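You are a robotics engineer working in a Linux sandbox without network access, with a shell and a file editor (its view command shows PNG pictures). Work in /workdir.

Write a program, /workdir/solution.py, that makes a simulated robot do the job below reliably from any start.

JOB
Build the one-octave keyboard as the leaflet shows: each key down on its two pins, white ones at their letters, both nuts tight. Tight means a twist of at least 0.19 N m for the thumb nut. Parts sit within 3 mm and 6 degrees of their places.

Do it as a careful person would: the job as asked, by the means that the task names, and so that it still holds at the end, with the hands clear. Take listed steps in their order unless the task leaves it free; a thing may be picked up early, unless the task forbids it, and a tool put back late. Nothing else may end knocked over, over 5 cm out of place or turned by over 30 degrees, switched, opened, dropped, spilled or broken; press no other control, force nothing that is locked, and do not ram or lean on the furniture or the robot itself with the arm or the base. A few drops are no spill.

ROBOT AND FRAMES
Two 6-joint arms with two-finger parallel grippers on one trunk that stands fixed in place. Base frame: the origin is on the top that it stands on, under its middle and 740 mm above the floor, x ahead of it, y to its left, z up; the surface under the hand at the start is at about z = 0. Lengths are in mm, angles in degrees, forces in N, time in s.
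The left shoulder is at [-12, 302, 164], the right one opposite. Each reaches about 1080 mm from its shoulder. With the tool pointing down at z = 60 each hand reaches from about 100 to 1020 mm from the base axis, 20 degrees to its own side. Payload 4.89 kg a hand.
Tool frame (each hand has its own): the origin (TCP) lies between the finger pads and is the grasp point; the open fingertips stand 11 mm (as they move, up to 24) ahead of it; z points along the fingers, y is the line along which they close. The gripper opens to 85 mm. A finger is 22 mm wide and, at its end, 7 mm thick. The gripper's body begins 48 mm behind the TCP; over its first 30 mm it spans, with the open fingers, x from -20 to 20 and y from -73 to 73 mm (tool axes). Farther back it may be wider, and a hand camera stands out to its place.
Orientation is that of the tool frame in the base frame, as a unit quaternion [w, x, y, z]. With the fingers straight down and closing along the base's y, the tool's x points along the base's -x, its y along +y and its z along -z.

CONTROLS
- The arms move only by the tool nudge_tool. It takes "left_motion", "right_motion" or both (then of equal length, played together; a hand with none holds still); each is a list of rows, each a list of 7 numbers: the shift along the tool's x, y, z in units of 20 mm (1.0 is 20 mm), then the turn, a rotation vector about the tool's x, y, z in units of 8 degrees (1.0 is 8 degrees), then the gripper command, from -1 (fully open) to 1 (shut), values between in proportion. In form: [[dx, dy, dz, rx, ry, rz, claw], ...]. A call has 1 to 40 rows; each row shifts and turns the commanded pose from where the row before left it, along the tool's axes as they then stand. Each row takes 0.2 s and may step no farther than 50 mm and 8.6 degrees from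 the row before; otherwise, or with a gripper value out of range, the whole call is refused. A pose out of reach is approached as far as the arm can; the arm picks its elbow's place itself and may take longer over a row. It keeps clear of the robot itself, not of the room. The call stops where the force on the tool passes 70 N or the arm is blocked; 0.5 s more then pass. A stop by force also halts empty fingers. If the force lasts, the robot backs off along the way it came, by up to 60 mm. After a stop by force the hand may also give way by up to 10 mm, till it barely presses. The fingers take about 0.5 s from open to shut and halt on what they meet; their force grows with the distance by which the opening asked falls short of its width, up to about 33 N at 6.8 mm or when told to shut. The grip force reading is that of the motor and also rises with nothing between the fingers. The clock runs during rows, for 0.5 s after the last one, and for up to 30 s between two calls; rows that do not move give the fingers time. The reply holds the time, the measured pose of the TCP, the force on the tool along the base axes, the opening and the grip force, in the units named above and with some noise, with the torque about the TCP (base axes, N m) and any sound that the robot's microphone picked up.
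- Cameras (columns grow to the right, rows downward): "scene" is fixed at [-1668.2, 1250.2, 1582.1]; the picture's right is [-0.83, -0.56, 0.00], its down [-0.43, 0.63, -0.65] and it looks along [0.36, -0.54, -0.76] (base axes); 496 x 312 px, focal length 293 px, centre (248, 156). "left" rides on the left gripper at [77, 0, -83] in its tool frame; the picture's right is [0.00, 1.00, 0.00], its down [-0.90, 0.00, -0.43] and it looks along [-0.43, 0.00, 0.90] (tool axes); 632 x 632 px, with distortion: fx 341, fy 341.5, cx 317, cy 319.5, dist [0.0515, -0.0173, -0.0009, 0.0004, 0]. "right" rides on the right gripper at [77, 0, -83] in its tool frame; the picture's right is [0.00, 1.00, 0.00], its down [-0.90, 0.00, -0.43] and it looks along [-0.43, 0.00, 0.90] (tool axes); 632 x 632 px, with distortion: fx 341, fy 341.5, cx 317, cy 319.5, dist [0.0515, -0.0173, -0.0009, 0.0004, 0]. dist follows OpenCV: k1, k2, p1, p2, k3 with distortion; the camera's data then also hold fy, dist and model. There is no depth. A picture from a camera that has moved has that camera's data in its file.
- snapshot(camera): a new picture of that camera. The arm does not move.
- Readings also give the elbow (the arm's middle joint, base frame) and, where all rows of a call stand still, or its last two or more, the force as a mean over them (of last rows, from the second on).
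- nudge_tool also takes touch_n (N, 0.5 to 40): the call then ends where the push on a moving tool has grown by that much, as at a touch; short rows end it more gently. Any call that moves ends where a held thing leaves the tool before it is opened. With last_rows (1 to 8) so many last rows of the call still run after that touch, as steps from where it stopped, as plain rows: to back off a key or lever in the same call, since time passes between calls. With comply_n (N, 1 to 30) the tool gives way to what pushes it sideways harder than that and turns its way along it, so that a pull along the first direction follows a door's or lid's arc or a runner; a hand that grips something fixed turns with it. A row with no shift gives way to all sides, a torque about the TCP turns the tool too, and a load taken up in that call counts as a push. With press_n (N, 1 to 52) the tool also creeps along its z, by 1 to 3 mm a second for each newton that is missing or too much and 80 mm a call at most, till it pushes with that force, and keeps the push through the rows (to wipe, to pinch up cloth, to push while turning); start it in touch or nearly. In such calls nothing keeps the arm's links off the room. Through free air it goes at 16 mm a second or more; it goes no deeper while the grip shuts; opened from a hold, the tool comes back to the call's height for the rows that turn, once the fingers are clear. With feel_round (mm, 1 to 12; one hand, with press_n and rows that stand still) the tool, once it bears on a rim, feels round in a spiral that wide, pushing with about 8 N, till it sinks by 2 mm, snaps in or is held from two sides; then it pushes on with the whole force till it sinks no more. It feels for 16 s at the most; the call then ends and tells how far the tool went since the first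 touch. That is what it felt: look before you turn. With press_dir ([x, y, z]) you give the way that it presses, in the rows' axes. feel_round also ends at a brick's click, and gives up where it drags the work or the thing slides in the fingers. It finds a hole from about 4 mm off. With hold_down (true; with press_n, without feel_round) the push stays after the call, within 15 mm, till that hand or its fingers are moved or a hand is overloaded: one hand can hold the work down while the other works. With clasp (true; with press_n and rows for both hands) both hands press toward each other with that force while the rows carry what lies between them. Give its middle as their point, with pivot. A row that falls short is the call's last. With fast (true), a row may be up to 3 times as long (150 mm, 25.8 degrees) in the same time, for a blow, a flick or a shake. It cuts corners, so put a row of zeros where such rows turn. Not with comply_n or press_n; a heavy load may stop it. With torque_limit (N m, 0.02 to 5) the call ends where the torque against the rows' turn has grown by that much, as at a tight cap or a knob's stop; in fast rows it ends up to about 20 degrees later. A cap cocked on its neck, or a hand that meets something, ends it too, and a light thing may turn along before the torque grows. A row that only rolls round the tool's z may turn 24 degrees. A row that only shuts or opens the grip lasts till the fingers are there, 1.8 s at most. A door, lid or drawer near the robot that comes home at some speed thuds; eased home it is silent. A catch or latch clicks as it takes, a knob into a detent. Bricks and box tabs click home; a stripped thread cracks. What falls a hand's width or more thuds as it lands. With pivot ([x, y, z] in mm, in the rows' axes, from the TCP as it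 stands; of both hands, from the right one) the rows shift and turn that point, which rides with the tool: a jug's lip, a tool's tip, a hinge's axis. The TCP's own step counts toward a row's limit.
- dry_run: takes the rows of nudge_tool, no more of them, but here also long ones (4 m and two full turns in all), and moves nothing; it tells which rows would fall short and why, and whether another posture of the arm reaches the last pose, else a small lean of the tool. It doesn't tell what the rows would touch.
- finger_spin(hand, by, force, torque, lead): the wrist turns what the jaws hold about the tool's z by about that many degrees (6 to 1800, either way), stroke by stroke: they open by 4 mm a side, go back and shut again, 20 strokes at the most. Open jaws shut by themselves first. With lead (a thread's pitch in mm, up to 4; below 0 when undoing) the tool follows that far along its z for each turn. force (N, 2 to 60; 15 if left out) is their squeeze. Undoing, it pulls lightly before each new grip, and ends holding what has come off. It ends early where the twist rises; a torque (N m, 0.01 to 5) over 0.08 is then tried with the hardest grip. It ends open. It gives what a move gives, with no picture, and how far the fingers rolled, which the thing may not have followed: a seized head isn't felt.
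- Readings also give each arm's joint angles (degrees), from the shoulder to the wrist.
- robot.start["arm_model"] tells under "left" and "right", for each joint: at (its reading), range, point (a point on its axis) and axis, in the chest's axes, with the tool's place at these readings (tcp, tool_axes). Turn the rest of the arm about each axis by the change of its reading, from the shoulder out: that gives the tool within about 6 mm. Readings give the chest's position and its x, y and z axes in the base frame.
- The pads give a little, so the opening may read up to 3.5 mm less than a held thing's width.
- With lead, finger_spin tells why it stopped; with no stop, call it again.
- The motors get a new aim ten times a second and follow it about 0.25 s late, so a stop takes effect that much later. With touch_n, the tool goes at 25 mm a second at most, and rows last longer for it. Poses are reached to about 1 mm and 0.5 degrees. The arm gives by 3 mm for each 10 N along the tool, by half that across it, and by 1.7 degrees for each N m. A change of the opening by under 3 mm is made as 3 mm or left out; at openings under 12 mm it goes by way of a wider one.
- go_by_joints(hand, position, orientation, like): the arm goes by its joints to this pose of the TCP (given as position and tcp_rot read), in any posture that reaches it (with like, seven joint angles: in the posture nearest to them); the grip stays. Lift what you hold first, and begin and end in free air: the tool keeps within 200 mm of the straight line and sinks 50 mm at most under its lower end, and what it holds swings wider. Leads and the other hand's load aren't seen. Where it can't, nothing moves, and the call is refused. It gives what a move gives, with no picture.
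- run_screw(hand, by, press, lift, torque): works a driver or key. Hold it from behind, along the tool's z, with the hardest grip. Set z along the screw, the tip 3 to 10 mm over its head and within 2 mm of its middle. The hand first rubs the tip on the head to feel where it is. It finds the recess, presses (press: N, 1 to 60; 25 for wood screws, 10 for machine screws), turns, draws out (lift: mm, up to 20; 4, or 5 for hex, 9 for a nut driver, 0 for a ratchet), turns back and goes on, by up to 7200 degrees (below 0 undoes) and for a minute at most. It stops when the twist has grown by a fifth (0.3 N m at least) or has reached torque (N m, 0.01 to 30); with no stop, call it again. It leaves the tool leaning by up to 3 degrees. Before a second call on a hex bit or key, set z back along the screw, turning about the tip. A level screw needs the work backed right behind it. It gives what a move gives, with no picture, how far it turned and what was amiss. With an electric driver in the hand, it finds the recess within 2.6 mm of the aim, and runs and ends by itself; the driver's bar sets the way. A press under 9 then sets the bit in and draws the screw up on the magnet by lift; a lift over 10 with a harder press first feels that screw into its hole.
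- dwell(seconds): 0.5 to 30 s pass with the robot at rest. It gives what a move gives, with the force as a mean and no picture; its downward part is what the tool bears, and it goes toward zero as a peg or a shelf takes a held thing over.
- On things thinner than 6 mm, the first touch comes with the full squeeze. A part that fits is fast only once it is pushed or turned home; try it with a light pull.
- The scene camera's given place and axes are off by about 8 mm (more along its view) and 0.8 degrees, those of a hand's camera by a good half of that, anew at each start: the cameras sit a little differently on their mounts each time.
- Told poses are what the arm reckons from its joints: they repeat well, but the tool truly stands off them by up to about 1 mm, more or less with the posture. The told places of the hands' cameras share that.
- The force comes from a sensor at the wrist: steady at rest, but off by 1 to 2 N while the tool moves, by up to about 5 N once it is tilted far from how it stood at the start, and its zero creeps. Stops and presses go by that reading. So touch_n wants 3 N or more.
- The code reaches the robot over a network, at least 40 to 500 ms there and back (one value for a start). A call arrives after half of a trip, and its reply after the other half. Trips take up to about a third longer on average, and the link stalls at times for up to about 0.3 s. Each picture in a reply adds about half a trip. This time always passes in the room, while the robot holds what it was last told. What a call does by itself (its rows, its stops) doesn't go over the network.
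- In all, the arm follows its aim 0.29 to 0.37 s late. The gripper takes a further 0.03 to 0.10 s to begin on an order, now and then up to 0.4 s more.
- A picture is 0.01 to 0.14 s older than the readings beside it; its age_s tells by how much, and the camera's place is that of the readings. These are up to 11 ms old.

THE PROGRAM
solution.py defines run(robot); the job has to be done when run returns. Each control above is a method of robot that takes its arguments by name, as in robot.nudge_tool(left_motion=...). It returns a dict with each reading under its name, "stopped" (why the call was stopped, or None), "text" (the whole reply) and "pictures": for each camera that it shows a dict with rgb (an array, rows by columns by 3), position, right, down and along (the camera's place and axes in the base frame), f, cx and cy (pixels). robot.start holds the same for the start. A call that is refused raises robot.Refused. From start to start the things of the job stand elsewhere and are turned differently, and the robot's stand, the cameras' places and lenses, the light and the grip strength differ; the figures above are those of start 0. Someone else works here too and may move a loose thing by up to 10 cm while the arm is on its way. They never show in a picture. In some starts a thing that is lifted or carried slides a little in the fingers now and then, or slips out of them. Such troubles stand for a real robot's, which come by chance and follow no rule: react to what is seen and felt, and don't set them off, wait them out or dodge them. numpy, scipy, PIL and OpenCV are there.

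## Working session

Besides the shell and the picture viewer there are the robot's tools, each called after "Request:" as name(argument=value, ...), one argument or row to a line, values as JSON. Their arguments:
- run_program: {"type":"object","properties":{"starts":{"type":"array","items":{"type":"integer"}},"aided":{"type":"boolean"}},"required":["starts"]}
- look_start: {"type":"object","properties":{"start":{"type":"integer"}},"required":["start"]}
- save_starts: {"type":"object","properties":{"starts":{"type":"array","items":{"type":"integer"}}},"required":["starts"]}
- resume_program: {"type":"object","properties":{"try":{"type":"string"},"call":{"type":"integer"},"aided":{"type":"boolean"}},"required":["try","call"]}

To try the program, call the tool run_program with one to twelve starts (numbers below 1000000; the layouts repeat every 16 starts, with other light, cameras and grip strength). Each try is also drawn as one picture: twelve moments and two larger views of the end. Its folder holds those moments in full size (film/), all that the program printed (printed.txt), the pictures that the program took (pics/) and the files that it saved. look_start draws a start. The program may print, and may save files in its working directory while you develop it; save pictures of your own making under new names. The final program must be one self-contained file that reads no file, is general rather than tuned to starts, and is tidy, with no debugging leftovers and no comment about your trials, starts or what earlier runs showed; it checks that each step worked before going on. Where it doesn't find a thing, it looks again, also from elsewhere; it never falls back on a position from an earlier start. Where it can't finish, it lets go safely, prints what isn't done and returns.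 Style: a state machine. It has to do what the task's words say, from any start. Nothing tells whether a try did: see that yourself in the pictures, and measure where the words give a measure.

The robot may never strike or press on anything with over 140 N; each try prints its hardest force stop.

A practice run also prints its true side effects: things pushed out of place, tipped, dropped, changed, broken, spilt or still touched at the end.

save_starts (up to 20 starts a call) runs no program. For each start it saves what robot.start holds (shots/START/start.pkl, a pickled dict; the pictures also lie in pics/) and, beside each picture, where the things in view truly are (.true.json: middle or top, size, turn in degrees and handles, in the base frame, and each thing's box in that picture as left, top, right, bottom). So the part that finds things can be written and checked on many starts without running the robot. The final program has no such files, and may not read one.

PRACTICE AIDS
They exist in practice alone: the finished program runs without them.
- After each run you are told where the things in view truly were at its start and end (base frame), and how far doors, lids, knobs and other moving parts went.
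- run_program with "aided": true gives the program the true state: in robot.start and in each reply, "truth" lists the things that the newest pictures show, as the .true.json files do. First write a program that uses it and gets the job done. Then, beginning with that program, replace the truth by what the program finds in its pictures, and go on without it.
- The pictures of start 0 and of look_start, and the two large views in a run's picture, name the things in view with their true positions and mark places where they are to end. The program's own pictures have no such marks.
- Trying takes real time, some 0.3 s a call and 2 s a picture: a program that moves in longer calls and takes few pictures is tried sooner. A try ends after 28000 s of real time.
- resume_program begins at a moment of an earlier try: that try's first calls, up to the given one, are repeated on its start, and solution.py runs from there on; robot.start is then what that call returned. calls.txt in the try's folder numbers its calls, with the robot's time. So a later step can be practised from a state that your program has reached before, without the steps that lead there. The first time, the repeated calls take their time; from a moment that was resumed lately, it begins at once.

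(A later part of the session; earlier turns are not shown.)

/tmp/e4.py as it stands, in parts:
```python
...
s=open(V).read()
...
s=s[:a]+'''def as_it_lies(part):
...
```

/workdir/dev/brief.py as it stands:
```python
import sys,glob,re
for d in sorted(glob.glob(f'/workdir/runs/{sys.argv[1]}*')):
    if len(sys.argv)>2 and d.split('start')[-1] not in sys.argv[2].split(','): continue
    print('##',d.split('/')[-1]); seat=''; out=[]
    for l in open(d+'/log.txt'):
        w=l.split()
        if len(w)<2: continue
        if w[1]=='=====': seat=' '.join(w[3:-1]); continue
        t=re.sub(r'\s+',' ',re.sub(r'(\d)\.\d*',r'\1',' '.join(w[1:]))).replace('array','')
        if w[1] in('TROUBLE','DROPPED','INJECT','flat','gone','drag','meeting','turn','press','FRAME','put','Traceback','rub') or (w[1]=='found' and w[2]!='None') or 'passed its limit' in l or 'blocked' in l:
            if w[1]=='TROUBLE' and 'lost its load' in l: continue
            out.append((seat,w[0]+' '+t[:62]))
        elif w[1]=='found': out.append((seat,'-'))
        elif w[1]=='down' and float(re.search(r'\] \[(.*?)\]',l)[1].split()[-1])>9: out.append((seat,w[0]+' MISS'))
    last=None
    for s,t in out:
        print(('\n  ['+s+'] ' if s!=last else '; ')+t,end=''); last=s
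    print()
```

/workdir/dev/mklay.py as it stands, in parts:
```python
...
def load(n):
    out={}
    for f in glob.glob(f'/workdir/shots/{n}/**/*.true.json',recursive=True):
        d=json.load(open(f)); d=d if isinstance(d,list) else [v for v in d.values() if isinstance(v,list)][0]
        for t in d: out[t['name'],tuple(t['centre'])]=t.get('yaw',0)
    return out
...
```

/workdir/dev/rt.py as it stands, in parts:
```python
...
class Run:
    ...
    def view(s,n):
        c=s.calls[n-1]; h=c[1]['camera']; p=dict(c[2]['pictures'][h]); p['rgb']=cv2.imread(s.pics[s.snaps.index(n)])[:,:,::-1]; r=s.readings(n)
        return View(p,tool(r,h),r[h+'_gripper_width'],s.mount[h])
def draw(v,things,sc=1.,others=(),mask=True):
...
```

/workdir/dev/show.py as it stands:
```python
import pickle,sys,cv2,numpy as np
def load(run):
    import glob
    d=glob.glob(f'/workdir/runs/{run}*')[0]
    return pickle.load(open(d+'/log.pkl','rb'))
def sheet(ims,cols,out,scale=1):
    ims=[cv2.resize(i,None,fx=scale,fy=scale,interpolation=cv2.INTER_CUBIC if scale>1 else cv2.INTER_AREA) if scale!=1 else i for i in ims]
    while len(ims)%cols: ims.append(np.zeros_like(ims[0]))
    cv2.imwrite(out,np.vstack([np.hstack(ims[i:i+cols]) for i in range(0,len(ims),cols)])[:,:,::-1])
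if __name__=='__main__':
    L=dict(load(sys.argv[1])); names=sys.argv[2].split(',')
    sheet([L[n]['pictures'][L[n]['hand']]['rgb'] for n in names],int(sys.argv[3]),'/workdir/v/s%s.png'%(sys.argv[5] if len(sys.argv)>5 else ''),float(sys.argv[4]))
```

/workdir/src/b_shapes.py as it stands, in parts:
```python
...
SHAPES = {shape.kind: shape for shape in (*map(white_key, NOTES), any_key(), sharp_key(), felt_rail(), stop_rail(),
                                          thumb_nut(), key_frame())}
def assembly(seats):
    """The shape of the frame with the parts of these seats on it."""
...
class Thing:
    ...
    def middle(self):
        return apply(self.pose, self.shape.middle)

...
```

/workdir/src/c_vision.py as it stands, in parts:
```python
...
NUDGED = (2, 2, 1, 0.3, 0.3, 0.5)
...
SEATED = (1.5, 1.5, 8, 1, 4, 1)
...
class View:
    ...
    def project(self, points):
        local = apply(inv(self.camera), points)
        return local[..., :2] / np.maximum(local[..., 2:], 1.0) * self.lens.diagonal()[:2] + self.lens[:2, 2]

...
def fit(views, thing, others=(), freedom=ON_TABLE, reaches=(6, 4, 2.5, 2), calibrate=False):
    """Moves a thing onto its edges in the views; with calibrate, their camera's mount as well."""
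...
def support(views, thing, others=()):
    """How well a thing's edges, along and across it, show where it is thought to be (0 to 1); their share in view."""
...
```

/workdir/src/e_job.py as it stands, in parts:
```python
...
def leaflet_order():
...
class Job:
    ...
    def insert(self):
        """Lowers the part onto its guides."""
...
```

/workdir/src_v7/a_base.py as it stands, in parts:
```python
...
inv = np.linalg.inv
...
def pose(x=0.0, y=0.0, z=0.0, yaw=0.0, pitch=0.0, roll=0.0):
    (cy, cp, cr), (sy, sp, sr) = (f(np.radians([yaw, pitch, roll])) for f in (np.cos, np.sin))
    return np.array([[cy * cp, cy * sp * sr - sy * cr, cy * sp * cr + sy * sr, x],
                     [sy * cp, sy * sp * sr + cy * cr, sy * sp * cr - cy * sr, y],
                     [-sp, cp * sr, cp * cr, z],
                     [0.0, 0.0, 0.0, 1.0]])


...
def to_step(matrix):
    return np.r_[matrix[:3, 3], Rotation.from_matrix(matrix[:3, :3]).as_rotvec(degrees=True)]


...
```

Request:
run_program(
  starts=[400,401,402,403,404,405,406,407,408,409,412,415],
  aided=true,
)

```text
start 400: the program ran to its end; ended at 1082 s after 677 calls; force stops 0; side effects: none; picture: runs/022_start400/film.png
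truly, at the start (base frame, mm): key frame middle [307.0, -79.0, 39.0], turned -89.0 degrees; note c key middle [313.0, -291.0, 9.0], turned -89.0 degrees; sharp key middle [337.0, 87.0, 15.0], turned -90.0 degrees; note d key middle [297.0, -500.0, 9.0], turned -93.0 degrees; sharp key middle [348.0, 116.0, 15.0], turned -90.0 degrees; note e key middle [376.0, -375.0, 9.0], turned -90.0 degrees; note f key middle [308.0, -235.0, 9.0], turned -87.0 degrees; sharp key middle [332.0, 155.0, 15.0], turned -90.0 degrees; note g key middle [272.0, -550.0, 9.0], turned -89.0 degrees; sharp key middle [342.0, 190.0, 15.0], turned -92.0 degrees; note a key middle [296.0, -334.0, 9.0], turned 90.0 degrees; sharp key middle [358.0, 239.0, 15.0], turned -89.0 degrees; note b key middle [383.0, -437.0, 9.0], turned -85.0 degrees; felt rail middle [383.0, 297.0, 7.0], turned -179.0 degrees; stop rail middle [301.0, 371.0, 7.0], turned -174.0 degrees; keyboard leaflet middle [628.0, -71.0, 133.0], turned -90.0 degrees
truly, at the end (base frame, mm): key frame middle [304.0, -79.0, 39.0], turned -90.0 degrees; note c key middle [314.0, -8.0, 39.0], turned -90.0 degrees; sharp key middle [341.0, -141.0, 45.0], turned -90.0 degrees; note d key middle [314.0, -32.0, 39.0], turned -90.0 degrees; sharp key middle [341.0, -113.0, 45.0], turned -89.0 degrees; note e key middle [314.0, -55.0, 39.0], turned -90.0 degrees; note f key middle [314.0, -79.0, 39.0], turned -89.0 degrees; sharp key middle [341.0, -87.0, 45.0], turned -90.0 degrees; note g key middle [315.0, -102.0, 39.0], turned -90.0 degrees; sharp key middle [340.0, -46.0, 45.0], turned -90.0 degrees; note a key middle [314.0, -126.0, 39.0], turned -90.0 degrees; sharp key middle [341.0, -17.0, 45.0], turned -89.0 degrees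; note b key middle [315.0, -150.0, 39.0], turned -90.0 degrees; felt rail middle [424.0, -79.0, 23.0], turned 90.0 degrees; stop rail middle [349.0, -78.0, 60.0], turned -90.0 degrees; thumb nut middle [350.0, -179.0, 73.0], turned 167.0 degrees
The keyboard is built.

start 401: the program ran to its end; ended at 1020 s after 606 calls; force stops 0; side effects: none; picture: runs/022_start401/film.png
truly, at the start (base frame, mm): key frame middle [299.0, -296.0, 39.0], turned -90.0 degrees; note c key middle [335.0, -486.0, 9.0], turned -90.0 degrees; sharp key middle [250.0, -137.0, 15.0], turned 83.0 degrees; note d key middle [195.0, -699.0, 9.0], turned -82.0 degrees; sharp key middle [302.0, -80.0, 15.0], turned -92.0 degrees; note e key middle [335.0, -587.0, 9.0], turned -90.0 degrees; note f key middle [321.0, -445.0, 9.0], turned -90.0 degrees; sharp key middle [364.0, -35.0, 15.0], turned -90.0 degrees; note g key middle [345.0, -765.0, 9.0], turned 91.0 degrees; sharp key middle [184.0, 4.0, 15.0], turned -87.0 degrees; note a key middle [254.0, -544.0, 9.0], turned -88.0 degrees; sharp key middle [418.0, 28.0, 15.0], turned -91.0 degrees; note b key middle [337.0, -633.0, 9.0], turned -89.0 degrees; felt rail middle [266.0, 105.0, 7.0], turned 164.0 degrees; stop rail middle [281.0, 177.0, 7.0], turned -3.0 degrees; thumb nut middle [109.0, -160.0, 7.0], turned 111.0 degrees
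truly, at the end (base frame, mm): key frame middle [297.0, -295.0, 39.0], turned -90.0 degrees; note c key middle [307.0, -224.0, 39.0], turned -90.0 degrees; sharp key middle [333.0, -262.0, 45.0], turned -90.0 degrees; note d key middle [307.0, -247.0, 39.0], turned -90.0 degrees; sharp key middle [334.0, -233.0, 45.0], turned -89.0 degrees; note e key middle [307.0, -272.0, 39.0], turned -90.0 degrees; note f key middle [307.0, -295.0, 39.0], turned -90.0 degrees; sharp key middle [334.0, -302.0, 45.0], turned -89.0 degrees; note g key middle [307.0, -318.0, 39.0], turned -89.0 degrees; sharp key middle [333.0, -357.0, 45.0], turned -90.0 degrees; note a key middle [307.0, -342.0, 39.0], turned -90.0 degrees; sharp key middle [334.0, -329.0, 45.0], turned -90.0 degrees; note b key middle [307.0, -366.0, 39.0], turned -90.0 degrees; felt rail middle [418.0, -295.0, 23.0], turned 90.0 degrees; stop rail middle [343.0, -295.0, 60.0], turned -90.0 degrees; thumb nut middle [342.0, -395.0, 73.0], turned -93.0 degrees
The keyboard is built.

start 402: the program ran to its end; ended at 1199 s after 646 calls; force stops 0; side effects: none; picture: runs/022_start402/film.png
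truly, at the start (base frame, mm): key frame middle [288.0, -289.0, 39.0], turned -89.0 degrees; note c key middle [293.0, -485.0, 9.0], turned -91.0 degrees; sharp key middle [294.0, -123.0, 15.0], turned -89.0 degrees; note d key middle [210.0, -718.0, 9.0], turned -96.0 degrees; sharp key middle [284.0, -85.0, 15.0], turned -94.0 degrees; note e key middle [321.0, -585.0, 9.0], turned -90.0 degrees; note f key middle [321.0, -445.0, 9.0], turned -90.0 degrees; sharp key middle [366.0, -44.0, 15.0], turned -92.0 degrees; note g key middle [234.0, -775.0, 9.0], turned -91.0 degrees; sharp key middle [386.0, -5.0, 15.0], turned -91.0 degrees; note a key middle [321.0, -538.0, 9.0], turned -90.0 degrees; sharp key middle [366.0, 42.0, 15.0], turned -93.0 degrees; note b key middle [341.0, -625.0, 9.0], turned -91.0 degrees; felt rail middle [284.0, 92.0, 7.0], turned 179.0 degrees; stop rail middle [285.0, 151.0, 7.0], turned 11.0 degrees; thumb nut middle [87.0, -239.0, 7.0], turned 120.0 degrees
truly, at the end (base frame, mm): key frame middle [287.0, -288.0, 39.0], turned -89.0 degrees; note c key middle [296.0, -218.0, 39.0], turned -89.0 degrees; sharp key middle [322.0, -226.0, 45.0], turned -88.0 degrees; note d key middle [296.0, -242.0, 39.0], turned -89.0 degrees; sharp key middle [323.0, -254.0, 45.0], turned -89.0 degrees; note e key middle [296.0, -265.0, 39.0], turned -89.0 degrees; note f key middle [297.0, -288.0, 39.0], turned -89.0 degrees; sharp key middle [324.0, -295.0, 45.0], turned -88.0 degrees; note g key middle [297.0, -311.0, 39.0], turned -88.0 degrees; sharp key middle [324.0, -322.0, 45.0], turned -89.0 degrees; note a key middle [298.0, -335.0, 39.0], turned -89.0 degrees; sharp key middle [324.0, -349.0, 45.0], turned -89.0 degrees;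 note b key middle [298.0, -359.0, 39.0], turned -88.0 degrees; felt rail middle [408.0, -286.0, 23.0], turned 91.0 degrees; stop rail middle [332.0, -287.0, 60.0], turned 91.0 degrees; thumb nut middle [334.0, -387.0, 73.0], turned 84.0 degrees
The keyboard is built.

start 403: the program ran to its end; ended at 2501 s after 1500 calls; force stops 0; side effects: none; picture: runs/022_start403/film.png
truly, at the start (base frame, mm): key frame middle [350.0, -190.0, 39.0], turned -88.0 degrees; note c key middle [331.0, -398.0, 9.0], turned -91.0 degrees; sharp key middle [304.0, -20.0, 15.0], turned -83.0 degrees; note d key middle [301.0, -595.0, 9.0], turned -90.0 degrees; sharp key middle [360.0, 27.0, 15.0], turned -87.0 degrees; note e key middle [323.0, -485.0, 9.0], turned -88.0 degrees; note f key middle [313.0, -344.0, 9.0], turned -90.0 degrees; sharp key middle [348.0, 57.0, 15.0], turned -90.0 degrees; note g key middle [345.0, -670.0, 9.0], turned -80.0 degrees; sharp key middle [366.0, 101.0, 15.0], turned -91.0 degrees; note a key middle [321.0, -438.0, 9.0], turned -90.0 degrees; sharp key middle [350.0, 137.0, 15.0], turned -88.0 degrees; note b key middle [267.0, -541.0, 9.0], turned -89.0 degrees; felt rail middle [250.0, 190.0, 7.0], turned -177.0 degrees; stop rail middle [398.0, 266.0, 7.0], turned -177.0 degrees; thumb nut middle [48.0, -128.0, 7.0], turned 49.0 degrees
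truly, at the end (base frame, mm): key frame middle [348.0, -188.0, 39.0], turned -87.0 degrees; note c key middle [355.0, -116.0, 39.0], turned -88.0 degrees; sharp key middle [382.0, -124.0, 45.0], turned -87.0 degrees; note d key middle [356.0, -140.0, 39.0], turned -88.0 degrees; sharp key middle [388.0, -248.0, 45.0], turned -88.0 degrees; note e key middle [357.0, -163.0, 39.0], turned -87.0 degrees; note f key middle [358.0, -187.0, 39.0], turned -88.0 degrees; sharp key middle [386.0, -220.0, 45.0], turned -87.0 degrees; note g key middle [359.0, -211.0, 39.0], turned -87.0 degrees; sharp key middle [383.0, -153.0, 45.0], turned -88.0 degrees; note a key middle [360.0, -234.0, 39.0], turned -88.0 degrees; sharp key middle [385.0, -194.0, 45.0], turned -87.0 degrees; note b key middle [361.0, -258.0, 39.0], turned -88.0 degrees; felt rail middle [469.0, -183.0, 23.0], turned -87.0 degrees; stop rail middle [393.0, -186.0, 60.0], turned 93.0 degrees; thumb nut middle [388.0, -86.0, 73.0], turned -10.0 degrees
Not done: the right nut

start 404: the program ran to its end; ended at 1632 s after 949 calls; force stops 0; side effects: none; picture: runs/022_start404/film.png
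truly, at the start (base frame, mm): key frame middle [351.0, -95.0, 39.0], turned -90.0 degrees; note c key middle [322.0, -291.0, 9.0], turned -88.0 degrees; sharp key middle [354.0, 64.0, 15.0], turned -95.0 degrees; note d key middle [304.0, -494.0, 9.0], turned -89.0 degrees; sharp key middle [364.0, 122.0, 15.0], turned -90.0 degrees; note e key middle [345.0, -386.0, 9.0], turned -87.0 degrees; note f key middle [321.0, -245.0, 9.0], turned -90.0 degrees; sharp key middle [348.0, 157.0, 15.0], turned -90.0 degrees; note g key middle [219.0, -570.0, 9.0], turned -99.0 degrees; sharp key middle [384.0, 198.0, 15.0], turned -88.0 degrees; note a key middle [377.0, -337.0, 9.0], turned -90.0 degrees; sharp key middle [305.0, 246.0, 15.0], turned -93.0 degrees; note b key middle [319.0, -447.0, 9.0], turned -93.0 degrees; felt rail middle [351.0, 298.0, 7.0], turned 175.0 degrees; stop rail middle [305.0, 363.0, 7.0], turned 3.0 degrees; thumb nut middle [213.0, 135.0, 7.0], turned 180.0 degrees
truly, at the end (base frame, mm): key frame middle [350.0, -94.0, 39.0], turned -89.0 degrees; note c key middle [358.0, -23.0, 39.0], turned -89.0 degrees; sharp key middle [387.0, -155.0, 45.0], turned -89.0 degrees; note d key middle [359.0, -46.0, 39.0], turned -89.0 degrees; sharp key middle [387.0, -128.0, 45.0], turned -89.0 degrees; note e key middle [359.0, -70.0, 39.0], turned -89.0 degrees; note f key middle [360.0, -94.0, 39.0], turned -89.0 degrees; sharp key middle [385.0, -60.0, 45.0], turned -89.0 degrees; note g key middle [360.0, -117.0, 39.0], turned -89.0 degrees; sharp key middle [386.0, -101.0, 45.0], turned -89.0 degrees; note a key middle [360.0, -140.0, 39.0], turned -89.0 degrees; sharp key middle [385.0, -31.0, 45.0], turned -88.0 degrees; note b key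 middle [360.0, -164.0, 39.0], turned -89.0 degrees; felt rail middle [469.0, -93.0, 23.0], turned 91.0 degrees; stop rail middle [394.0, -94.0, 60.0], turned 91.0 degrees; thumb nut middle [393.0, 7.0, 73.0], turned 135.0 degrees
The keyboard is built.

start 405: the program ran to its end; ended at 1130 s after 689 calls; force stops 0; side effects: none; picture: runs/022_start405/film.png
truly, at the start (base frame, mm): key frame middle [318.0, -182.0, 39.0], turned -89.0 degrees; note c key middle [415.0, -397.0, 9.0], turned -90.0 degrees; sharp key middle [345.0, -29.0, 15.0], turned -87.0 degrees; note d key middle [314.0, -607.0, 9.0], turned -86.0 degrees; sharp key middle [358.0, 18.0, 15.0], turned -94.0 degrees; note e key middle [371.0, -493.0, 9.0], turned 88.0 degrees; note f key middle [344.0, -347.0, 9.0], turned -85.0 degrees; sharp key middle [333.0, 53.0, 15.0], turned -90.0 degrees; note g key middle [360.0, -660.0, 9.0], turned -87.0 degrees; sharp key middle [401.0, 94.0, 15.0], turned -88.0 degrees; note a key middle [386.0, -448.0, 9.0], turned -91.0 degrees; sharp key middle [271.0, 138.0, 15.0], turned -87.0 degrees; note b key middle [321.0, -535.0, 9.0], turned -90.0 degrees; felt rail middle [354.0, 204.0, 7.0], turned -179.0 degrees; keyboard leaflet middle [606.0, -149.0, 133.0], turned -89.0 degrees
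truly, at the end (base frame, mm): key frame middle [317.0, -183.0, 39.0], turned -90.0 degrees; note c key middle [326.0, -112.0, 39.0], turned -89.0 degrees; sharp key middle [354.0, -218.0, 45.0], turned -90.0 degrees; note d key middle [326.0, -136.0, 39.0], turned -90.0 degrees; sharp key middle [353.0, -121.0, 45.0], turned -89.0 degrees; note e key middle [327.0, -160.0, 39.0], turned -90.0 degrees; note f key middle [327.0, -183.0, 39.0], turned -90.0 degrees; sharp key middle [353.0, -150.0, 45.0], turned -90.0 degrees; note g key middle [327.0, -207.0, 39.0], turned -90.0 degrees; sharp key middle [354.0, -245.0, 45.0], turned -90.0 degrees; note a key middle [327.0, -230.0, 39.0], turned -90.0 degrees; sharp key middle [353.0, -191.0, 45.0], turned -89.0 degrees; note b key middle [327.0, -253.0, 39.0], turned -90.0 degrees; felt rail middle [437.0, -182.0, 23.0], turned -90.0 degrees; stop rail middle [362.0, -182.0, 60.0], turned 90.0 degrees; thumb nut middle [362.0, -83.0, 73.0], turned 2.0 degrees
The keyboard is built.

start 406: the program ran to its end; ended at 1488 s after 702 calls; force stops 0; side effects: none; picture: runs/022_start406/film.png
truly, at the start (base frame, mm): key frame middle [349.0, -26.0, 39.0], turned -90.0 degrees; note c key middle [273.0, -240.0, 9.0], turned -89.0 degrees; sharp key middle [381.0, 131.0, 15.0], turned -93.0 degrees; note d key middle [322.0, -450.0, 9.0], turned -87.0 degrees; sharp key middle [234.0, 173.0, 15.0], turned -89.0 degrees; note e key middle [326.0, -333.0, 9.0], turned -87.0 degrees; note f key middle [259.0, -184.0, 9.0], turned -86.0 degrees; sharp key middle [333.0, 211.0, 15.0], turned -93.0 degrees; note g key middle [399.0, -505.0, 9.0], turned 92.0 degrees; sharp key middle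 [348.0, 248.0, 15.0], turned -90.0 degrees; note a key middle [321.0, -288.0, 9.0], turned -90.0 degrees; sharp key middle [246.0, 281.0, 15.0], turned 93.0 degrees; note b key middle [379.0, -392.0, 9.0], turned -87.0 degrees; felt rail middle [231.0, 362.0, 7.0], turned -3.0 degrees; stop rail middle [264.0, 410.0, 7.0], turned 179.0 degrees; keyboard leaflet middle [615.0, -54.0, 133.0], turned -89.0 degrees
truly, at the end (base frame, mm): key frame middle [346.0, -26.0, 39.0], turned -91.0 degrees; note c key middle [356.0, 44.0, 39.0], turned -90.0 degrees; sharp key middle [382.0, -34.0, 45.0], turned -90.0 degrees; note d key middle [356.0, 20.0, 39.0], turned -91.0 degrees; sharp key middle [382.0, -89.0, 45.0], turned -91.0 degrees; note e key middle [356.0, -3.0, 39.0], turned -91.0 degrees; note f key middle [356.0, -26.0, 39.0], turned -91.0 degrees; sharp key middle [383.0, 6.0, 45.0], turned -91.0 degrees; note g key middle [356.0, -50.0, 39.0], turned -91.0 degrees; sharp key middle [383.0, 35.0, 45.0], turned -90.0 degrees; note a key middle [356.0, -73.0, 39.0], turned -91.0 degrees; sharp key middle [382.0, -61.0, 45.0], turned -90.0 degrees; note b key middle [355.0, -98.0, 39.0], turned -91.0 degrees; felt rail middle [466.0, -28.0, 23.0], turned -91.0 degrees; stop rail middle [391.0, -27.0, 60.0], turned 89.0 degrees; thumb nut middle [392.0, 73.0, 73.0], turned 110.0 degrees
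The keyboard is built.

start 407: the program ran to its end; ended at 1105 s after 704 calls; force stops 0; side effects: none; picture: runs/022_start407/film.png
truly, at the start (base frame, mm): key frame middle [348.0, -384.0, 39.0], turned -83.0 degrees; note c key middle [280.0, -586.0, 9.0], turned -91.0 degrees; sharp key middle [348.0, -225.0, 15.0], turned -90.0 degrees; note d key middle [316.0, -792.0, 9.0], turned -89.0 degrees; sharp key middle [347.0, -191.0, 15.0], turned 91.0 degrees; note e key middle [321.0, -686.0, 9.0], turned -92.0 degrees; note f key middle [321.0, -545.0, 9.0], turned -90.0 degrees; sharp key middle [373.0, -146.0, 15.0], turned -86.0 degrees; note g key middle [454.0, -870.0, 9.0], turned -79.0 degrees; sharp key middle [442.0, -101.0, 15.0], turned -85.0 degrees; note a key middle [331.0, -636.0, 9.0], turned -92.0 degrees; sharp key middle [354.0, -54.0, 15.0], turned -94.0 degrees; note b key middle [207.0, -737.0, 9.0], turned -89.0 degrees; felt rail middle [369.0, 2.0, 7.0], turned 177.0 degrees; stop rail middle [161.0, 56.0, 7.0], turned 3.0 degrees; blue patch lead middle [343.0, 138.0, 3.0]
truly, at the end (base frame, mm): key frame middle [347.0, -383.0, 39.0], turned -82.0 degrees; note c key middle [347.0, -312.0, 39.0], turned -83.0 degrees; sharp key middle [391.0, -440.0, 45.0], turned -82.0 degrees; note d key middle [350.0, -335.0, 39.0], turned -83.0 degrees; sharp key middle [379.0, -345.0, 45.0], turned -82.0 degrees; note e key middle [353.0, -358.0, 39.0], turned -83.0 degrees; note f key middle [357.0, -382.0, 39.0], turned -82.0 degrees; sharp key middle [374.0, -317.0, 45.0], turned -82.0 degrees; note g key middle [359.0, -404.0, 39.0], turned -82.0 degrees; sharp key middle [387.0, -412.0, 45.0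], turned -82.0 degrees; note a key middle [363.0, -429.0, 39.0], turned -83.0 degrees; sharp key middle [384.0, -386.0, 45.0], turned -82.0 degrees; note b key middle [366.0, -452.0, 39.0], turned -82.0 degrees; felt rail middle [466.0, -367.0, 23.0], turned 98.0 degrees; stop rail middle [391.0, -377.0, 60.0], turned -82.0 degrees; thumb nut middle [404.0, -476.0, 73.0], turned 44.0 degrees
The keyboard is built.

start 408: the program ran to its end; ended at 1449 s after 705 calls; force stops 0; side effects: none; picture: runs/022_start408/film.png
truly, at the start (base frame, mm): key frame middle [329.0, -294.0, 39.0], turned -89.0 degrees; note c key middle [321.0, -495.0, 9.0], turned -90.0 degrees; sharp key middle [389.0, -126.0, 15.0], turned -88.0 degrees; note d key middle [291.0, -680.0, 9.0], turned -93.0 degrees; sharp key middle [366.0, -80.0, 15.0], turned -94.0 degrees; note e key middle [299.0, -581.0, 9.0], turned -88.0 degrees; note f key middle [310.0, -452.0, 9.0], turned -92.0 degrees; sharp key middle [342.0, -34.0, 15.0], turned -93.0 degrees; note g key middle [345.0, -754.0, 9.0], turned 80.0 degrees; sharp key middle [348.0, -2.0, 15.0], turned -90.0 degrees; note a key middle [222.0, -536.0, 9.0], turned -90.0 degrees; sharp key middle [392.0, 41.0, 15.0], turned -90.0 degrees; note b key middle [288.0, -629.0, 9.0], turned -89.0 degrees; felt rail middle [228.0, 84.0, 7.0], turned -178.0 degrees; stop rail middle [347.0, 162.0, 7.0], turned 1.0 degrees; thumb nut middle [151.0, -124.0, 7.0], turned -58.0 degrees
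truly, at the end (base frame, mm): key frame middle [328.0, -293.0, 39.0], turned -88.0 degrees; note c key middle [335.0, -222.0, 39.0], turned -89.0 degrees; sharp key middle [362.0, -230.0, 45.0], turned -88.0 degrees; note d key middle [336.0, -246.0, 39.0], turned -89.0 degrees; sharp key middle [363.0, -259.0, 45.0], turned -88.0 degrees; note e key middle [337.0, -269.0, 39.0], turned -89.0 degrees; note f key middle [337.0, -293.0, 39.0], turned -88.0 degrees; sharp key middle [366.0, -354.0, 45.0], turned -88.0 degrees; note g key middle [338.0, -316.0, 39.0], turned -88.0 degrees; sharp key middle [364.0, -300.0, 45.0], turned -88.0 degrees; note a key middle [339.0, -340.0, 39.0], turned -88.0 degrees; sharp key middle [365.0, -327.0, 45.0], turned -88.0 degrees; note b key middle [340.0, -363.0, 39.0], turned -89.0 degrees; felt rail middle [448.0, -290.0, 23.0], turned -88.0 degrees; stop rail middle [373.0, -292.0, 60.0], turned 92.0 degrees; thumb nut middle [375.0, -392.0, 73.0], turned 174.0 degrees
Not done: the stop rail

start 409: the program ran to its end; ended at 1079 s after 600 calls; force stops 0; side effects: none; picture: runs/022_start409/film.png
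truly, at the start (base frame, mm): key frame middle [332.0, -474.0, 39.0], turned -87.0 degrees; note c key middle [287.0, -678.0, 9.0], turned -92.0 degrees; sharp key middle [348.0, -325.0, 15.0], turned -90.0 degrees; note d key middle [335.0, -887.0, 9.0], turned -90.0 degrees; sharp key middle [298.0, -286.0, 15.0], turned -84.0 degrees; note e key middle [196.0, -785.0, 9.0], turned -85.0 degrees; note f key middle [237.0, -633.0, 9.0], turned -88.0 degrees; sharp key middle [334.0, -235.0, 15.0], turned -91.0 degrees; note g key middle [375.0, -957.0, 9.0], turned 99.0 degrees; sharp key middle [257.0, -198.0, 15.0], turned -92.0 degrees; note a key middle [347.0, -727.0, 9.0], turned -92.0 degrees; sharp key middle [342.0, -160.0, 15.0], turned 85.0 degrees; note b key middle [206.0, -843.0, 9.0], turned -87.0 degrees; felt rail middle [333.0, -114.0, 7.0], turned 176.0 degrees; stop rail middle [376.0, -34.0, 7.0], turned -179.0 degrees; blue patch lead middle [343.0, 38.0, 3.0]
truly, at the end (base frame, mm): key frame middle [330.0, -473.0, 39.0], turned -87.0 degrees; note c key middle [337.0, -402.0, 39.0], turned -87.0 degrees; sharp key middle [369.0, -506.0, 45.0], turned -87.0 degrees; note d key middle [337.0, -426.0, 39.0], turned -87.0 degrees; sharp key middle [364.0, -410.0, 45.0], turned -87.0 degrees; note e key middle [339.0, -450.0, 39.0], turned -87.0 degrees; note f key middle [340.0, -473.0, 39.0], turned -87.0 degrees; sharp key middle [365.0, -439.0, 45.0], turned -87.0 degrees; note g key middle [341.0, -496.0, 39.0], turned -87.0 degrees; sharp key middle [370.0, -534.0, 45.0], turned -87.0 degrees; note a key middle [343.0, -520.0, 39.0], turned -87.0 degrees; sharp key middle [368.0, -479.0, 45.0], turned -87.0 degrees; note b key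 middle [344.0, -544.0, 39.0], turned -87.0 degrees; felt rail middle [450.0, -467.0, 23.0], turned 93.0 degrees; stop rail middle [376.0, -471.0, 60.0], turned 93.0 degrees; thumb nut middle [381.0, -571.0, 73.0], turned 70.0 degrees
Not done: the stop rail

start 412: the program ran to its end; ended at 1248 s after 854 calls; force stops 0; side effects: none; picture: runs/022_start412/film.png
truly, at the start (base frame, mm): key frame middle [348.0, -278.0, 39.0], turned -91.0 degrees; note c key middle [321.0, -495.0, 9.0], turned -90.0 degrees; sharp key middle [359.0, -119.0, 15.0], turned -91.0 degrees; note d key middle [291.0, -730.0, 9.0], turned -90.0 degrees; sharp key middle [348.0, -82.0, 15.0], turned -88.0 degrees; note e key middle [336.0, -584.0, 9.0], turned -89.0 degrees; note f key middle [315.0, -443.0, 9.0], turned -88.0 degrees; sharp key middle [358.0, -41.0, 15.0], turned -92.0 degrees; note g key middle [414.0, -785.0, 9.0], turned -94.0 degrees; sharp key middle [423.0, 0.0, 15.0], turned -92.0 degrees; note a key middle [306.0, -539.0, 9.0], turned -92.0 degrees; sharp key middle [467.0, 58.0, 15.0], turned -90.0 degrees; note b key middle [399.0, -642.0, 9.0], turned -85.0 degrees; felt rail middle [36.0, -97.0, 7.0], turned -5.0 degrees; stop rail middle [484.0, 144.0, 7.0], turned -20.0 degrees; keyboard leaflet middle [622.0, -244.0, 133.0], turned -92.0 degrees
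truly, at the end (base frame, mm): key frame middle [345.0, -277.0, 39.0], turned -91.0 degrees; note c key middle [356.0, -207.0, 39.0], turned -91.0 degrees; sharp key middle [381.0, -340.0, 45.0], turned -91.0 degrees; note d key middle [355.0, -230.0, 39.0], turned -91.0 degrees; sharp key middle [383.0, -216.0, 45.0], turned -90.0 degrees; note e key middle [355.0, -254.0, 39.0], turned -91.0 degrees; note f key middle [355.0, -278.0, 39.0], turned -91.0 degrees; sharp key middle [381.0, -245.0, 45.0], turned -91.0 degrees; note g key middle [355.0, -300.0, 39.0], turned -90.0 degrees; sharp key middle [380.0, -312.0, 45.0], turned -90.0 degrees; note a key middle [354.0, -324.0, 39.0], turned -91.0 degrees; sharp key middle [382.0, -285.0, 45.0], turned -91.0 degrees; note b key middle [354.0, -348.0, 39.0], turned -91.0 degrees; felt rail middle [465.0, -279.0, 23.0], turned -91.0 degrees; stop rail middle [390.0, -278.0, 60.0], turned -91.0 degrees; thumb nut middle [389.0, -378.0, 73.0], turned 99.0 degrees
The keyboard is built.

start 415: the program ran to its end; ended at 1104 s after 660 calls; force stops 0; side effects: none; picture: runs/022_start415/film.png
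truly, at the start (base frame, mm): key frame middle [347.0, -189.0, 39.0], turned -92.0 degrees; note c key middle [311.0, -394.0, 9.0], turned -92.0 degrees; sharp key middle [336.0, -27.0, 15.0], turned -82.0 degrees; note d key middle [285.0, -588.0, 9.0], turned -94.0 degrees; sharp key middle [353.0, 26.0, 15.0], turned -89.0 degrees; note e key middle [321.0, -485.0, 9.0], turned -90.0 degrees; note f key middle [342.0, -346.0, 9.0], turned -89.0 degrees; sharp key middle [331.0, 67.0, 15.0], turned -93.0 degrees; note g key middle [307.0, -673.0, 9.0], turned -99.0 degrees; sharp key middle [348.0, 98.0, 15.0], turned -90.0 degrees; note a key middle [321.0, -438.0, 9.0], turned -90.0 degrees; sharp key middle [330.0, 132.0, 15.0], turned -92.0 degrees; note b key middle [310.0, -529.0, 9.0], turned -92.0 degrees; felt rail middle [322.0, 209.0, 7.0], turned -168.0 degrees; stop rail middle [73.0, 218.0, 7.0], turned 42.0 degrees; keyboard leaflet middle [626.0, -181.0, 133.0], turned -88.0 degrees
truly, at the end (base frame, mm): key frame middle [345.0, -188.0, 39.0], turned -93.0 degrees; note c key middle [357.0, -118.0, 39.0], turned -92.0 degrees; sharp key middle [384.0, -128.0, 45.0], turned -92.0 degrees; note d key middle [357.0, -142.0, 39.0], turned -92.0 degrees; sharp key middle [383.0, -157.0, 45.0], turned -92.0 degrees; note e key middle [355.0, -166.0, 39.0], turned -92.0 degrees; note f key middle [355.0, -189.0, 39.0], turned -92.0 degrees; sharp key middle [381.0, -198.0, 45.0], turned -92.0 degrees; note g key middle [354.0, -212.0, 39.0], turned -92.0 degrees; sharp key middle [380.0, -224.0, 45.0], turned -92.0 degrees; note a key middle [352.0, -235.0, 39.0], turned -92.0 degrees; sharp key middle [378.0, -252.0, 45.0], turned -92.0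 degrees; note b key middle [351.0, -260.0, 39.0], turned -92.0 degrees; felt rail middle [465.0, -194.0, 23.0], turned -92.0 degrees; stop rail middle [391.0, -191.0, 60.0], turned -92.0 degrees; thumb nut middle [385.0, -290.0, 73.0], turned 17.0 degrees
The keyboard is built.
```

```bash
cd /workdir; python3 dev/brief.py 022 | cut -c1-1100
```

```text
## 022_start400

  [key G sharp] 161 TROUBLE the fingers met something; 173 flat sharp [339 88 14]; -
  [left nut] 454 INJECT rim; 457 turn over [306 291 0 ] 90; 482 found (90, ([304, 294, 12 ]), ([ -0 , -0 , -90])); 494 turn over [308 279 0 ] 90; 519 flat nut [308 280 6 ]; -
  [right nut] 643 put down nut 0 [306 99 6 ] 0; 661 rub stopped in row 2 (right hand): it sank and bears again, or
## 022_start401

  [key G] 335 put down G 0 [299 -11 9 ] -0
  [stop rail] 435 MISS
  [left nut] 461 INJECT rim; 464 turn over [299 2 0 ] -0; 489 found (90, ([303, -1, 12 ]), ([ -0 , -0 , -177])); 501 turn over [302 2 0 ] -0; 526 flat nut [303 2 6 ]; -; 542 rub stopped in row 2 (right hand): it sank and bears again, or
  [stop rail] 596 found (0, ([ 343, -295, 59]), ([ 0, -0, 90]))
## 022_start402

  [key F sharp] 138 DROPPED at [ 385 -163 132] 0; 151 flat sharp [ 352 -121 14]; -
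  [stop rail] 436 DROPPED at [272 149 132] 0; 449 flat stop rail [280 146 7 ]; -
  [left nut] 487 INJECT rim; 490 turn over [288 -1 0 ] -0; 515 found (90, ([291, -7, 12 ]), ([ -0 , -0 , -179])); 527 turn over [291 -1 0 ] -0; 552 flat nut [291 -1 6 ]; -; 560 DROPPED at [291 -0 132] 0; 573 flat nut [252 -56 6 ]; -
  [right nut] 615 put down nut 0 [288 -1 6 ] 0
## 022_start403

  [key G sharp] 161 TROUBLE the fingers met something; 173 flat sharp [349 57 14]; -
  [key E] 289 INJECT the key E 0; 302 flat E [ 330 -459 9 ]; -; 309 TROUBLE the fingers met something; 321 flat E [ 330 -458 9 ]; -; 328 TROUBLE the fingers met something; 340 flat E [ 330 -458 9 ]; -; 347 TROUBLE the fingers met something; 359 flat E [ 330 -459 9 ]; -; 366 TROUBLE the fingers met something; 378 flat E [ 330 -458 9 ]; -; 385 TROUBLE the fingers met something; 397 flat E [ 330 -459 9 ]; -; 404 TROUBLE the fingers met something; 416 flat E [ 330 -459 9 ]; -; 417 drag right [ 356 -461 40] [ 0 -10 -0 0 -0 6 ]; 421 rub None [ 358 -471 39]; 434 flat E [ 331 -464 9 ]; -
  [key G] 496 DROPPED at [ 412 -657 137] 0; 509 flat G [ 359 -665 9 ]; -
  [stop rail] 606 INJECT the stop rail 0; 619 flat stop rail [400 258 7 ]; -
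  [left nut] 658 INJECT the left nut 0; 671 flat nut [ 49 -128 6 ]; -
  [right nut] 853 found (90, ([135, -15, 12 ]), ([ -0 , -0 , -130])); 867 turn over [352 49 0 ] -0; 892 flat nut [354 49 6 ]; -; 906 INJECT the right nut 0; -; -; -; -; -; -; -; 1079 found (0, ([378, -93, 86]), ([-3 , 1, 0 ])); 1084 TROUBLE the part is not where it was seen; -; -; 1120 found (90, ([ 368, -157 , 59]), ([-7, 1, 2])); 1121 drag right [ 372 -152 94] [ -0 -25 0 -0 0 -0]; 1125 rub None [ 373 -178 93]; -; 1150 found (90, ([ 373, -172, 59]), ([ -5, 10, -176])); 1151 drag right [ 373 -176 94 ] [ 0 8 0 -0 0 0]; 1155 rub None [ 373 -168 95]; -; -; -; -; -; -; -; -; -; -; -; -; -; -; -; -; -; -; -; -; -
## 022_start404

  [key C] 217 INJECT the key C 0; 230 found (0, ([ 327, -225, 18]), ([-28, 2, -0])); 231 drag right [ 434 -211 40] [-39 -30 0 0 -0 3 ]; 235 rub None [ 473 -243 44]; 248 found (0, ([ 330, -225, 17 ]), ([-31, 1, -0 ])); 249 drag right [ 277 -203 44] [ 18 -16 0 -0 -0 -0]; 253 rub None [ 259 -218 50]; 266 found (0, ([ 325, -225, 16]), ([-29 , 1, -0])); 267 drag right [ 313 -202 41] [-40 -23 0 -0 0 3 ]; 271 rub None [ 354 -224 52]; 284 found (0, ([ 325, -225, 16]), ([-30, 1 , -0])); 285 drag right [ 432 -210 39] [-39 -30 0 0 -0 3 ]; 289 rub None [ 472 -242 45]; 302 flat C [ 330 -234 9 ]; -; 303 drag right [ 277 -224 42] [-0 -4 -0 0 -0 3 ]; 307 rub None [ 277 -229 41]; 320 flat C [ 331 -235 9 ]; -; 321 drag right [ 317 -230 42] [-18 -6 0 0 0 3 ]; 325 rub None [ 335 -237 41]; 338 flat C [ 336 -236 9 ]; -; 339 drag right [ 442 -232 40] [-18 0 0 0 -0 0]; 343 rub None [ 460 -232 39]; 356 flat C [ 349 -236 9 ]; -; 363 TROUBLE the fingers met something; 375 flat C [ 350 -236 9 ]; -; 382 TROUBLE the fingers met something; 394 flat C [ 350 -236 9 ]; -; 401 TROUBLE the fingers met something; 413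 fl
  [key D] 488 INJECT the key D 0; 501 found (90, ([ 310, -492, 8]), ([-0, 0, 1])); 514 meeting [357 54 144] -0 -0 36; 527 put down D 0 [350 69 9 ] 0
  [key G] 625 INJECT the key G 0; 638 flat G [ 299 -505 9 ]; 638 flat A [ 377 -338 9 ]; -
  [left nut] 760 INJECT the left nut 0; 773 found (180, ([309, 63, 6 ]), ([0, 0, 0])); 785 turn over [350 237 0 ] 90; 818 flat nut [352 237 6 ]; -
  [right nut] 861 INJECT the right nut 0; 874 found (180, ([236, 91 , 6 ]), ([ 0, 0, -0])); 888 turn over [350 141 0 ] -0; 905 TROUBLE the fingers did not close on the part; 917 flat nut [330 138 6 ]; -
## 022_start405

  [key D] 238 TROUBLE the part is not where it was seen; 250 flat D [ 382 -586 9 ]; -
  [key E] 288 INJECT the key E 0; 301 found (90, ([ 369, -405, 10]), ([ -0, -0, -179])); 315 meeting [288 -6 139] 179 -0 72; 328 put down E 0 [316 6 9 ] 0
  [left nut] 507 INJECT the left nut 0; 520 found (180, ([150, -19, 6 ]), ([0 , 0 , 0])); 532 turn over [316 49 0 ] -0; 565 flat nut [316 49 6 ]; -; 581 rub stopped in row 2 (right hand): it sank and bears again, or
  [right nut] 607 INJECT the right nut 0; 620 found (90, ([125, -80, 12]), ([ 7, -1, -104])); 632 turn over [319 49 0 ] -0; 657 flat nut [320 51 6 ]; -
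## 022_start406

  [felt rail] 62 TROUBLE the left arm has no free way; 67 put down felt rail 0 [347 347 7 ] 0; 85 MISS; 89 TROUBLE the part has slid in the fingers; 94 put down felt rail 0 [347 347 7 ] 5
  [stop rail] 465 INJECT the stop rail 0; 478 flat stop rail [359 322 7 ]; -
  [left nut] 520 rub stopped in row 2 (left hand): it sank and bears again, or 
  [right nut] 590 INJECT the right nut 0; 603 found (180, ([154, 130, 6 ]), ([0, 0, 0])); 615 turn over [ 317 -324 0 ] 90; 648 flat nut [ 317 -323 6 ]; -
## 022_start407

  [key G sharp] 166 INJECT the key G sharp 0; 179 flat sharp [ 442 -101 14]; -
  [key A sharp] 241 TROUBLE the part is not where it was seen; 253 found (270, ([ 357, -226, 5]), ([ 1, 0, 11])); 266 meeting [410 -25 141] 0 -0 24; 279 put down sharp 0 [348 6 14] 0
  [stop rail] 532 drag left [181 55 38] [-40 0 0 0 0 -0]; 536 rub None [221 57 37]; 551 flat nut [ 103 -205 6 ]; 551 flat stop rail [191 55 7 ]; 551 flat nut [ 128 -102 6 ]; -; 563 INJECT the stop rail 0; 576 flat stop rail [216 -5 7 ]; -
  [right nut] 645 put down nut 0 [348 -5 6 ] -0; 658 INJECT the right nut 0; 671 flat nut [335 8 6 ]; -; 688 rub stopped in row 2 (right hand): it sank and bears again, or
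## 022_start408

  [key F sharp] 144 INJECT the key F sharp 0; 157 found (90, ([ 344, -108, 6]), ([-3, 0, -3])); 170 meeting [296 68 141] -179 -0 72; 183 put down sharp 0 [328 99 14] -0
  [left nut] 526 INJECT the left nut 1; 539 flat nut [525 -70 6 ]; -; 569 press the stop rail [75 0 5]; 573 rub None [ 371 -215 90]; 582 press the stop rail [75 0 5]; 586 rub None [ 370 -216 90]; 595 press the stop rail [75 0 8]; 599 rub None [ 370 -215 90]; 608 press the stop rail [75 0 4]; 612 rub None [ 370 -215 90]
  [stop rail] 633 found (0, ([ 372, -291, 59]), ([-1, -1, 91]))
  [right nut] 645 INJECT the right nut 0; 658 found (0, ([ 425, -256, 52]), ([-0, -0, 0 ])); 673 put down nut 0 [328 -8 6 ] 0
## 022_start409

  [key C] 216 TROUBLE the part is not where it was seen; 228 found (0, ([ 226, -682, 9 ]), ([ 0 , 0 , -1]))
  [left nut] 460 put down nut 0 [331 -46 6 ] -0; 491 press the stop rail [75 0 5]; 495 rub None [ 372 -397 91]; 504 press the stop rail [75 0 4]; 508 rub None [ 372 -397 91 ]; 517 press the stop rail [75 0 4]; 521 rub None [ 372 -396 91]; 530 press the stop rail [75 0 6]; 534 rub None [ 371 -397 90]
  [right nut] 557 put down nut 0 [331 -58 6 ] 0
  [stop rail] 598 found (0, ([ 375, -472, 59]), ([ 3, 3 , 93]))
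## 022_start412

  [key F sharp] 148 INJECT the key F sharp 0; 161 flat sharp [ 408 -105 14]; 161 flat sharp [468 56 14]; -
  [key G sharp] 198 TROUBLE the part has slid in the fingers; 203 put down sharp 0 [ 407 -104 14] 0
  [key A sharp] 243 INJECT the key A sharp 0; 256 found (0, ([ 375, -244, 71]), ([-0, 6, -1])); 271 put down sharp 0 [347 -5 14] -0
  [key D] 330 TROUBLE the part is not where it was seen; 342 flat D [ 262 -683 9 ]; -
  [key B] 490 INJECT the key B 0; 503 flat B [ 371 -446 9 ]; -
  [left nut] 567 INJECT the left nut 0; 580 flat nut [ 121 -122 6 ]; -; 608 press the stop rail [75 0 5]; 612 rub None [ 392 -201 91]; 621 press the key A sharp [-60 0 2]; 625 rub None [ 301 -339 78]
  [right nut] 646 DROPPED at [ 192 -159 132] 0; 659 flat nut [ 163 -198 6 ]; -; 753 put down nut 0 [347 -5 6 ] 0; 766 INJECT the right nut 0; 779 found (180, ([295, -73, 6 ]), ([ 0 , 0 , -0])); 791 turn over [347 -5 0 ] -0; 824 flat nut [346 -6 6 ]; -
## 022_start415

  [stop rail] 418 INJECT the stop rail 0; 431 flat stop rail [282 0 7 ]; -
  [left nut] 470 INJECT the left nut 1; 483 found (180, ([302, -9, 6 ]), ([ 0 , 0 , -0])); 495 turn over [346 94 0 ] -0; 528 flat nut [346 94 6 ]; -
  [right nut] 570 INJECT the right nut 0; 583 found (180, ([326, -52, 6 ]), ([ 0, 0, -0])); 595 turn over [346 46 0 ] -0; 628 flat nut [346 46 6 ]; -
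```

```bash
cd /workdir; grep -h "check the stop rail" runs/02[12]_*/log.txt | awk '{print}' | cut -c1-120 | head -70; cat > dev/t37.py <<'E'
import sys; sys.path.insert(0,'/workdir/dev')
from rt import *
ims=[]
for name,n in (('022_start409',490),('022_start408',568),('022_start401',584)):
    r=Run(name); ns=[k for k in r.snaps if k<=n][-2:]; views=[r.view(k) for k in ns]; S=pickle.load(open(r.d+'/states.pkl','rb')); s=S[max(k for k in S if k<n-5)]
    seats=leaflet_order(); filled=seats[:15] if name!='022_start401' else seats
    F=Thing(SHAPES['frame'],np.array(s['frame'])); fit(views,F,[Thing(assembly(filled),F.pose)],NUDGED,(8,5,3,2)); seat=seats[13]
    place=F.pose@seat.pose; part=Thing(seat.shape,place); rest=Thing(assembly([t for t in filled if t is not seat]),F.pose)
    print(ns,support(views,part,[rest])); p0=Thing(seat.shape,place)
    print(fit(views,part,[rest],SEATED,(7,4,2.5)),to_step(inv(place)@part.pose))
    for v in views:
        c=v.project(part.middle[None])[0].astype(int)
        for p in (p0,part): ims.append(draw(v,[p],2.4,[rest])[int((c[1]-45)*2.4):int((c[1]-45)*2.4)+216,int(max(0,c[0]-170)*2.4):int(max(0,c[0]-170)*2.4)+816])
sheet(ims,2,'v/s1.png',1)
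E
python3 dev/t37.py
```

```text
422 check the stop rail 0.89 0.94 [-0.47  0.98  0.8  -1.25  0.1   0.03] [0.92 0.67]
632 check the stop rail 0.87 0.93 [-1.73 -0.07  0.98 -0.21 -0.41  0.05] [0.44 1.52]
624 check the stop rail 0.88 0.93 [-1.22  0.24  0.94 -0.46 -0.42  0.53] [0.4  1.48]
514 check the stop rail 0.84 0.93 [-0.91 -0.82  0.86 -0.69 -0.48  0.07] [0.23 1.49]
714 check the stop rail 0.9 0.93 [ 0.17 -0.62  0.75 -0.99 -0.32  0.55] [0.34 1.16]
473 check the stop rail 0.89 0.93 [ 0.59 -1.64 -0.27 -0.72  0.01  0.04] [-0.26 -0.28]
548 check the stop rail 0.9 0.94 [ 0.86 -0.38  0.72 -0.31  0.1  -0.02] [0.85 0.59]
561 check the stop rail 0.91 0.93 [-0.09 -0.31  0.83 -0.62 -0.14 -0.07] [0.65 1.01]
443 check the stop rail 0.89 0.94 [ 0.41 -0.49  0.69 -0.93  0.01  0.  ] [0.7  0.68]
464 check the stop rail 0.87 0.93 [ 0.28 -0.4   0.76 -0.6  -0.33 -0.22] [0.33 1.2 ]
454 check the stop rail 0.89 0.94 [-0.22  0.56  0.84 -0.76 -0.15 -0.18] [0.65 1.04]
445 check the stop rail 0.95 0.93 [ 1.06  0.44  0.8  -1.33  0.24  0.06] [1.11 0.49]
452 check the stop rail 0.83 0.93 [-1.4  -0.37  1.11 -0.35 -0.09 -0.01] [1.   1.23]
584 check the stop rail 0.7 0.72 [-0.74  3.05  7.29  0.35  1.18 -0.58] [8.84 5.74]
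604 check the stop rail 0.87 0.7 [-1.58  0.2   1.76 -0.1  -0.08  0.09] [1.65 1.87]
474 check the stop rail 0.85 0.94 [-0.16  0.01  0.9  -0.53 -0.32 -0.15] [0.47 1.32]
646 check the stop rail 0.86 0.94 [-0.71 -0.07  0.87 -0.91 -0.32  0.11] [0.44 1.29]
706 check the stop rail 0.86 0.83 [-1.1   0.07  1.24 -0.65 -0.45  0.06] [0.65 1.83]
748 check the stop rail 0.88 0.94 [-0.9   0.33  0.68 -1.12 -0.03  0.37] [0.64 0.71]
491 check the stop rail 0.89 0.94 [ 0.51 -0.1   0.85 -0.67 -0.04  0.03] [0.8  0.91]
504 check the stop rail 0.88 0.94 [-0.75 -0.26  0.87 -0.44 -0.29  0.1 ] [0.5  1.25]
601 check the stop rail 0.86 0.94 [-0.1  -0.09  0.66  0.3   0.14  0.07] [0.84 0.49]
514 check the stop rail 0.83 0.93 [-1.33 -0.43  0.88 -0.15 -0.34  0.12] [0.44 1.33]
569 check the stop rail 0.81 0.82 [-0.52  1.05  3.54  0.22 -1.32  0.66] [1.81 5.26]
582 check the stop rail 0.75 0.82 [-0.51  1.13  3.72  0.15 -1.49  0.81] [1.78 5.67]
595 check the stop rail 0.85 0.83 [-1.14  1.77  5.1   0.25 -2.53  1.22] [1.79 8.41]
608 check the stop rail 0.74 0.82 [-0.47  0.91  3.11  0.18 -1.02  0.54] [1.78 4.45]
621 check the stop rail 0.82 0.83 [-1.01  1.98  5.79  0.19 -2.84  1.35] [2.08 9.5 ]
703 check the stop rail 0.69 0.7 [ 0.49  2.67  7.1   0.21  1.29 -0.54] [8.79 5.41]
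446 check the stop rail 0.82 0.94 [ 0.17 -0.31  0.8   0.14  0.11 -0.05] [0.95 0.65]
491 check the stop rail 0.73 0.83 [ 0.82  1.2   3.74  0.23 -1.23  0.62] [2.13 5.35]
504 check the stop rail 0.81 0.83 [ 0.62  0.81  2.93  0.34 -0.87  0.52] [1.79 4.07]
517 check the stop rail 0.82 0.83 [ 0.27  0.82  3.05  0.06 -1.15  0.59] [1.54 4.55]
530 check the stop rail 0.86 0.83 [ 0.48  1.4   4.12  0.34 -1.62  0.81] [2.   6.25]
543 check the stop rail 0.88 0.83 [ 0.67  1.05  3.49  0.23 -1.14  0.62] [2.   4.99]
586 check the stop rail 0.67 0.69 [-0.14  3.15  7.48  0.44  0.99 -0.58] [8.78 6.18]
555 check the stop rail 0.88 0.94 [-0.82  0.54  0.95 -0.28 -0.48 -0.1 ] [0.32 1.58]
608 check the stop rail 0.9 0.83 [-0.86  1.52  3.24 -0.07 -1.79  0.59] [0.91 5.58]
621 check the stop rail 0.92 0.83 [ 0.17  0.85  1.77  0.13 -0.39 -0.  ] [1.26 2.27]
634 check the stop rail 0.87 0.82 [-0.59  0.54  1.76 -0.34 -0.73  0.08] [0.81 2.72]
852 check the stop rail 0.94 0.7 [-0.62  0.47  0.67  0.05 -0.9   0.17] [-0.51  1.84]
458 check the stop rail 0.89 0.93 [-1.51 -0.98  0.82 -0.71 -0.48  0.2 ] [0.19 1.44]
[473, 488] (np.float64(0.5010168118480389), np.float64(0.819672131147541))
(np.float64(0.6768847865619849), np.float64(0.9508196721311475)) [-0.29  3.98  6.05 -0.1  -3.19  1.41]
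[551, 566] (np.float64(0.49309712505460235), np.float64(0.819672131147541))
(np.float64(0.7847428123974325), np.float64(0.819672131147541)) [-0.37  2.72  5.72  0.14 -2.69  1.6 ]
[581, 584] (np.float64(0.49896845845615473), np.float64(0.6885245901639344))
(np.float64(0.6985663078119532), np.float64(0.7213114754098361)) [-0.72  3.    7.19  0.3   1.58 -0.78]
```

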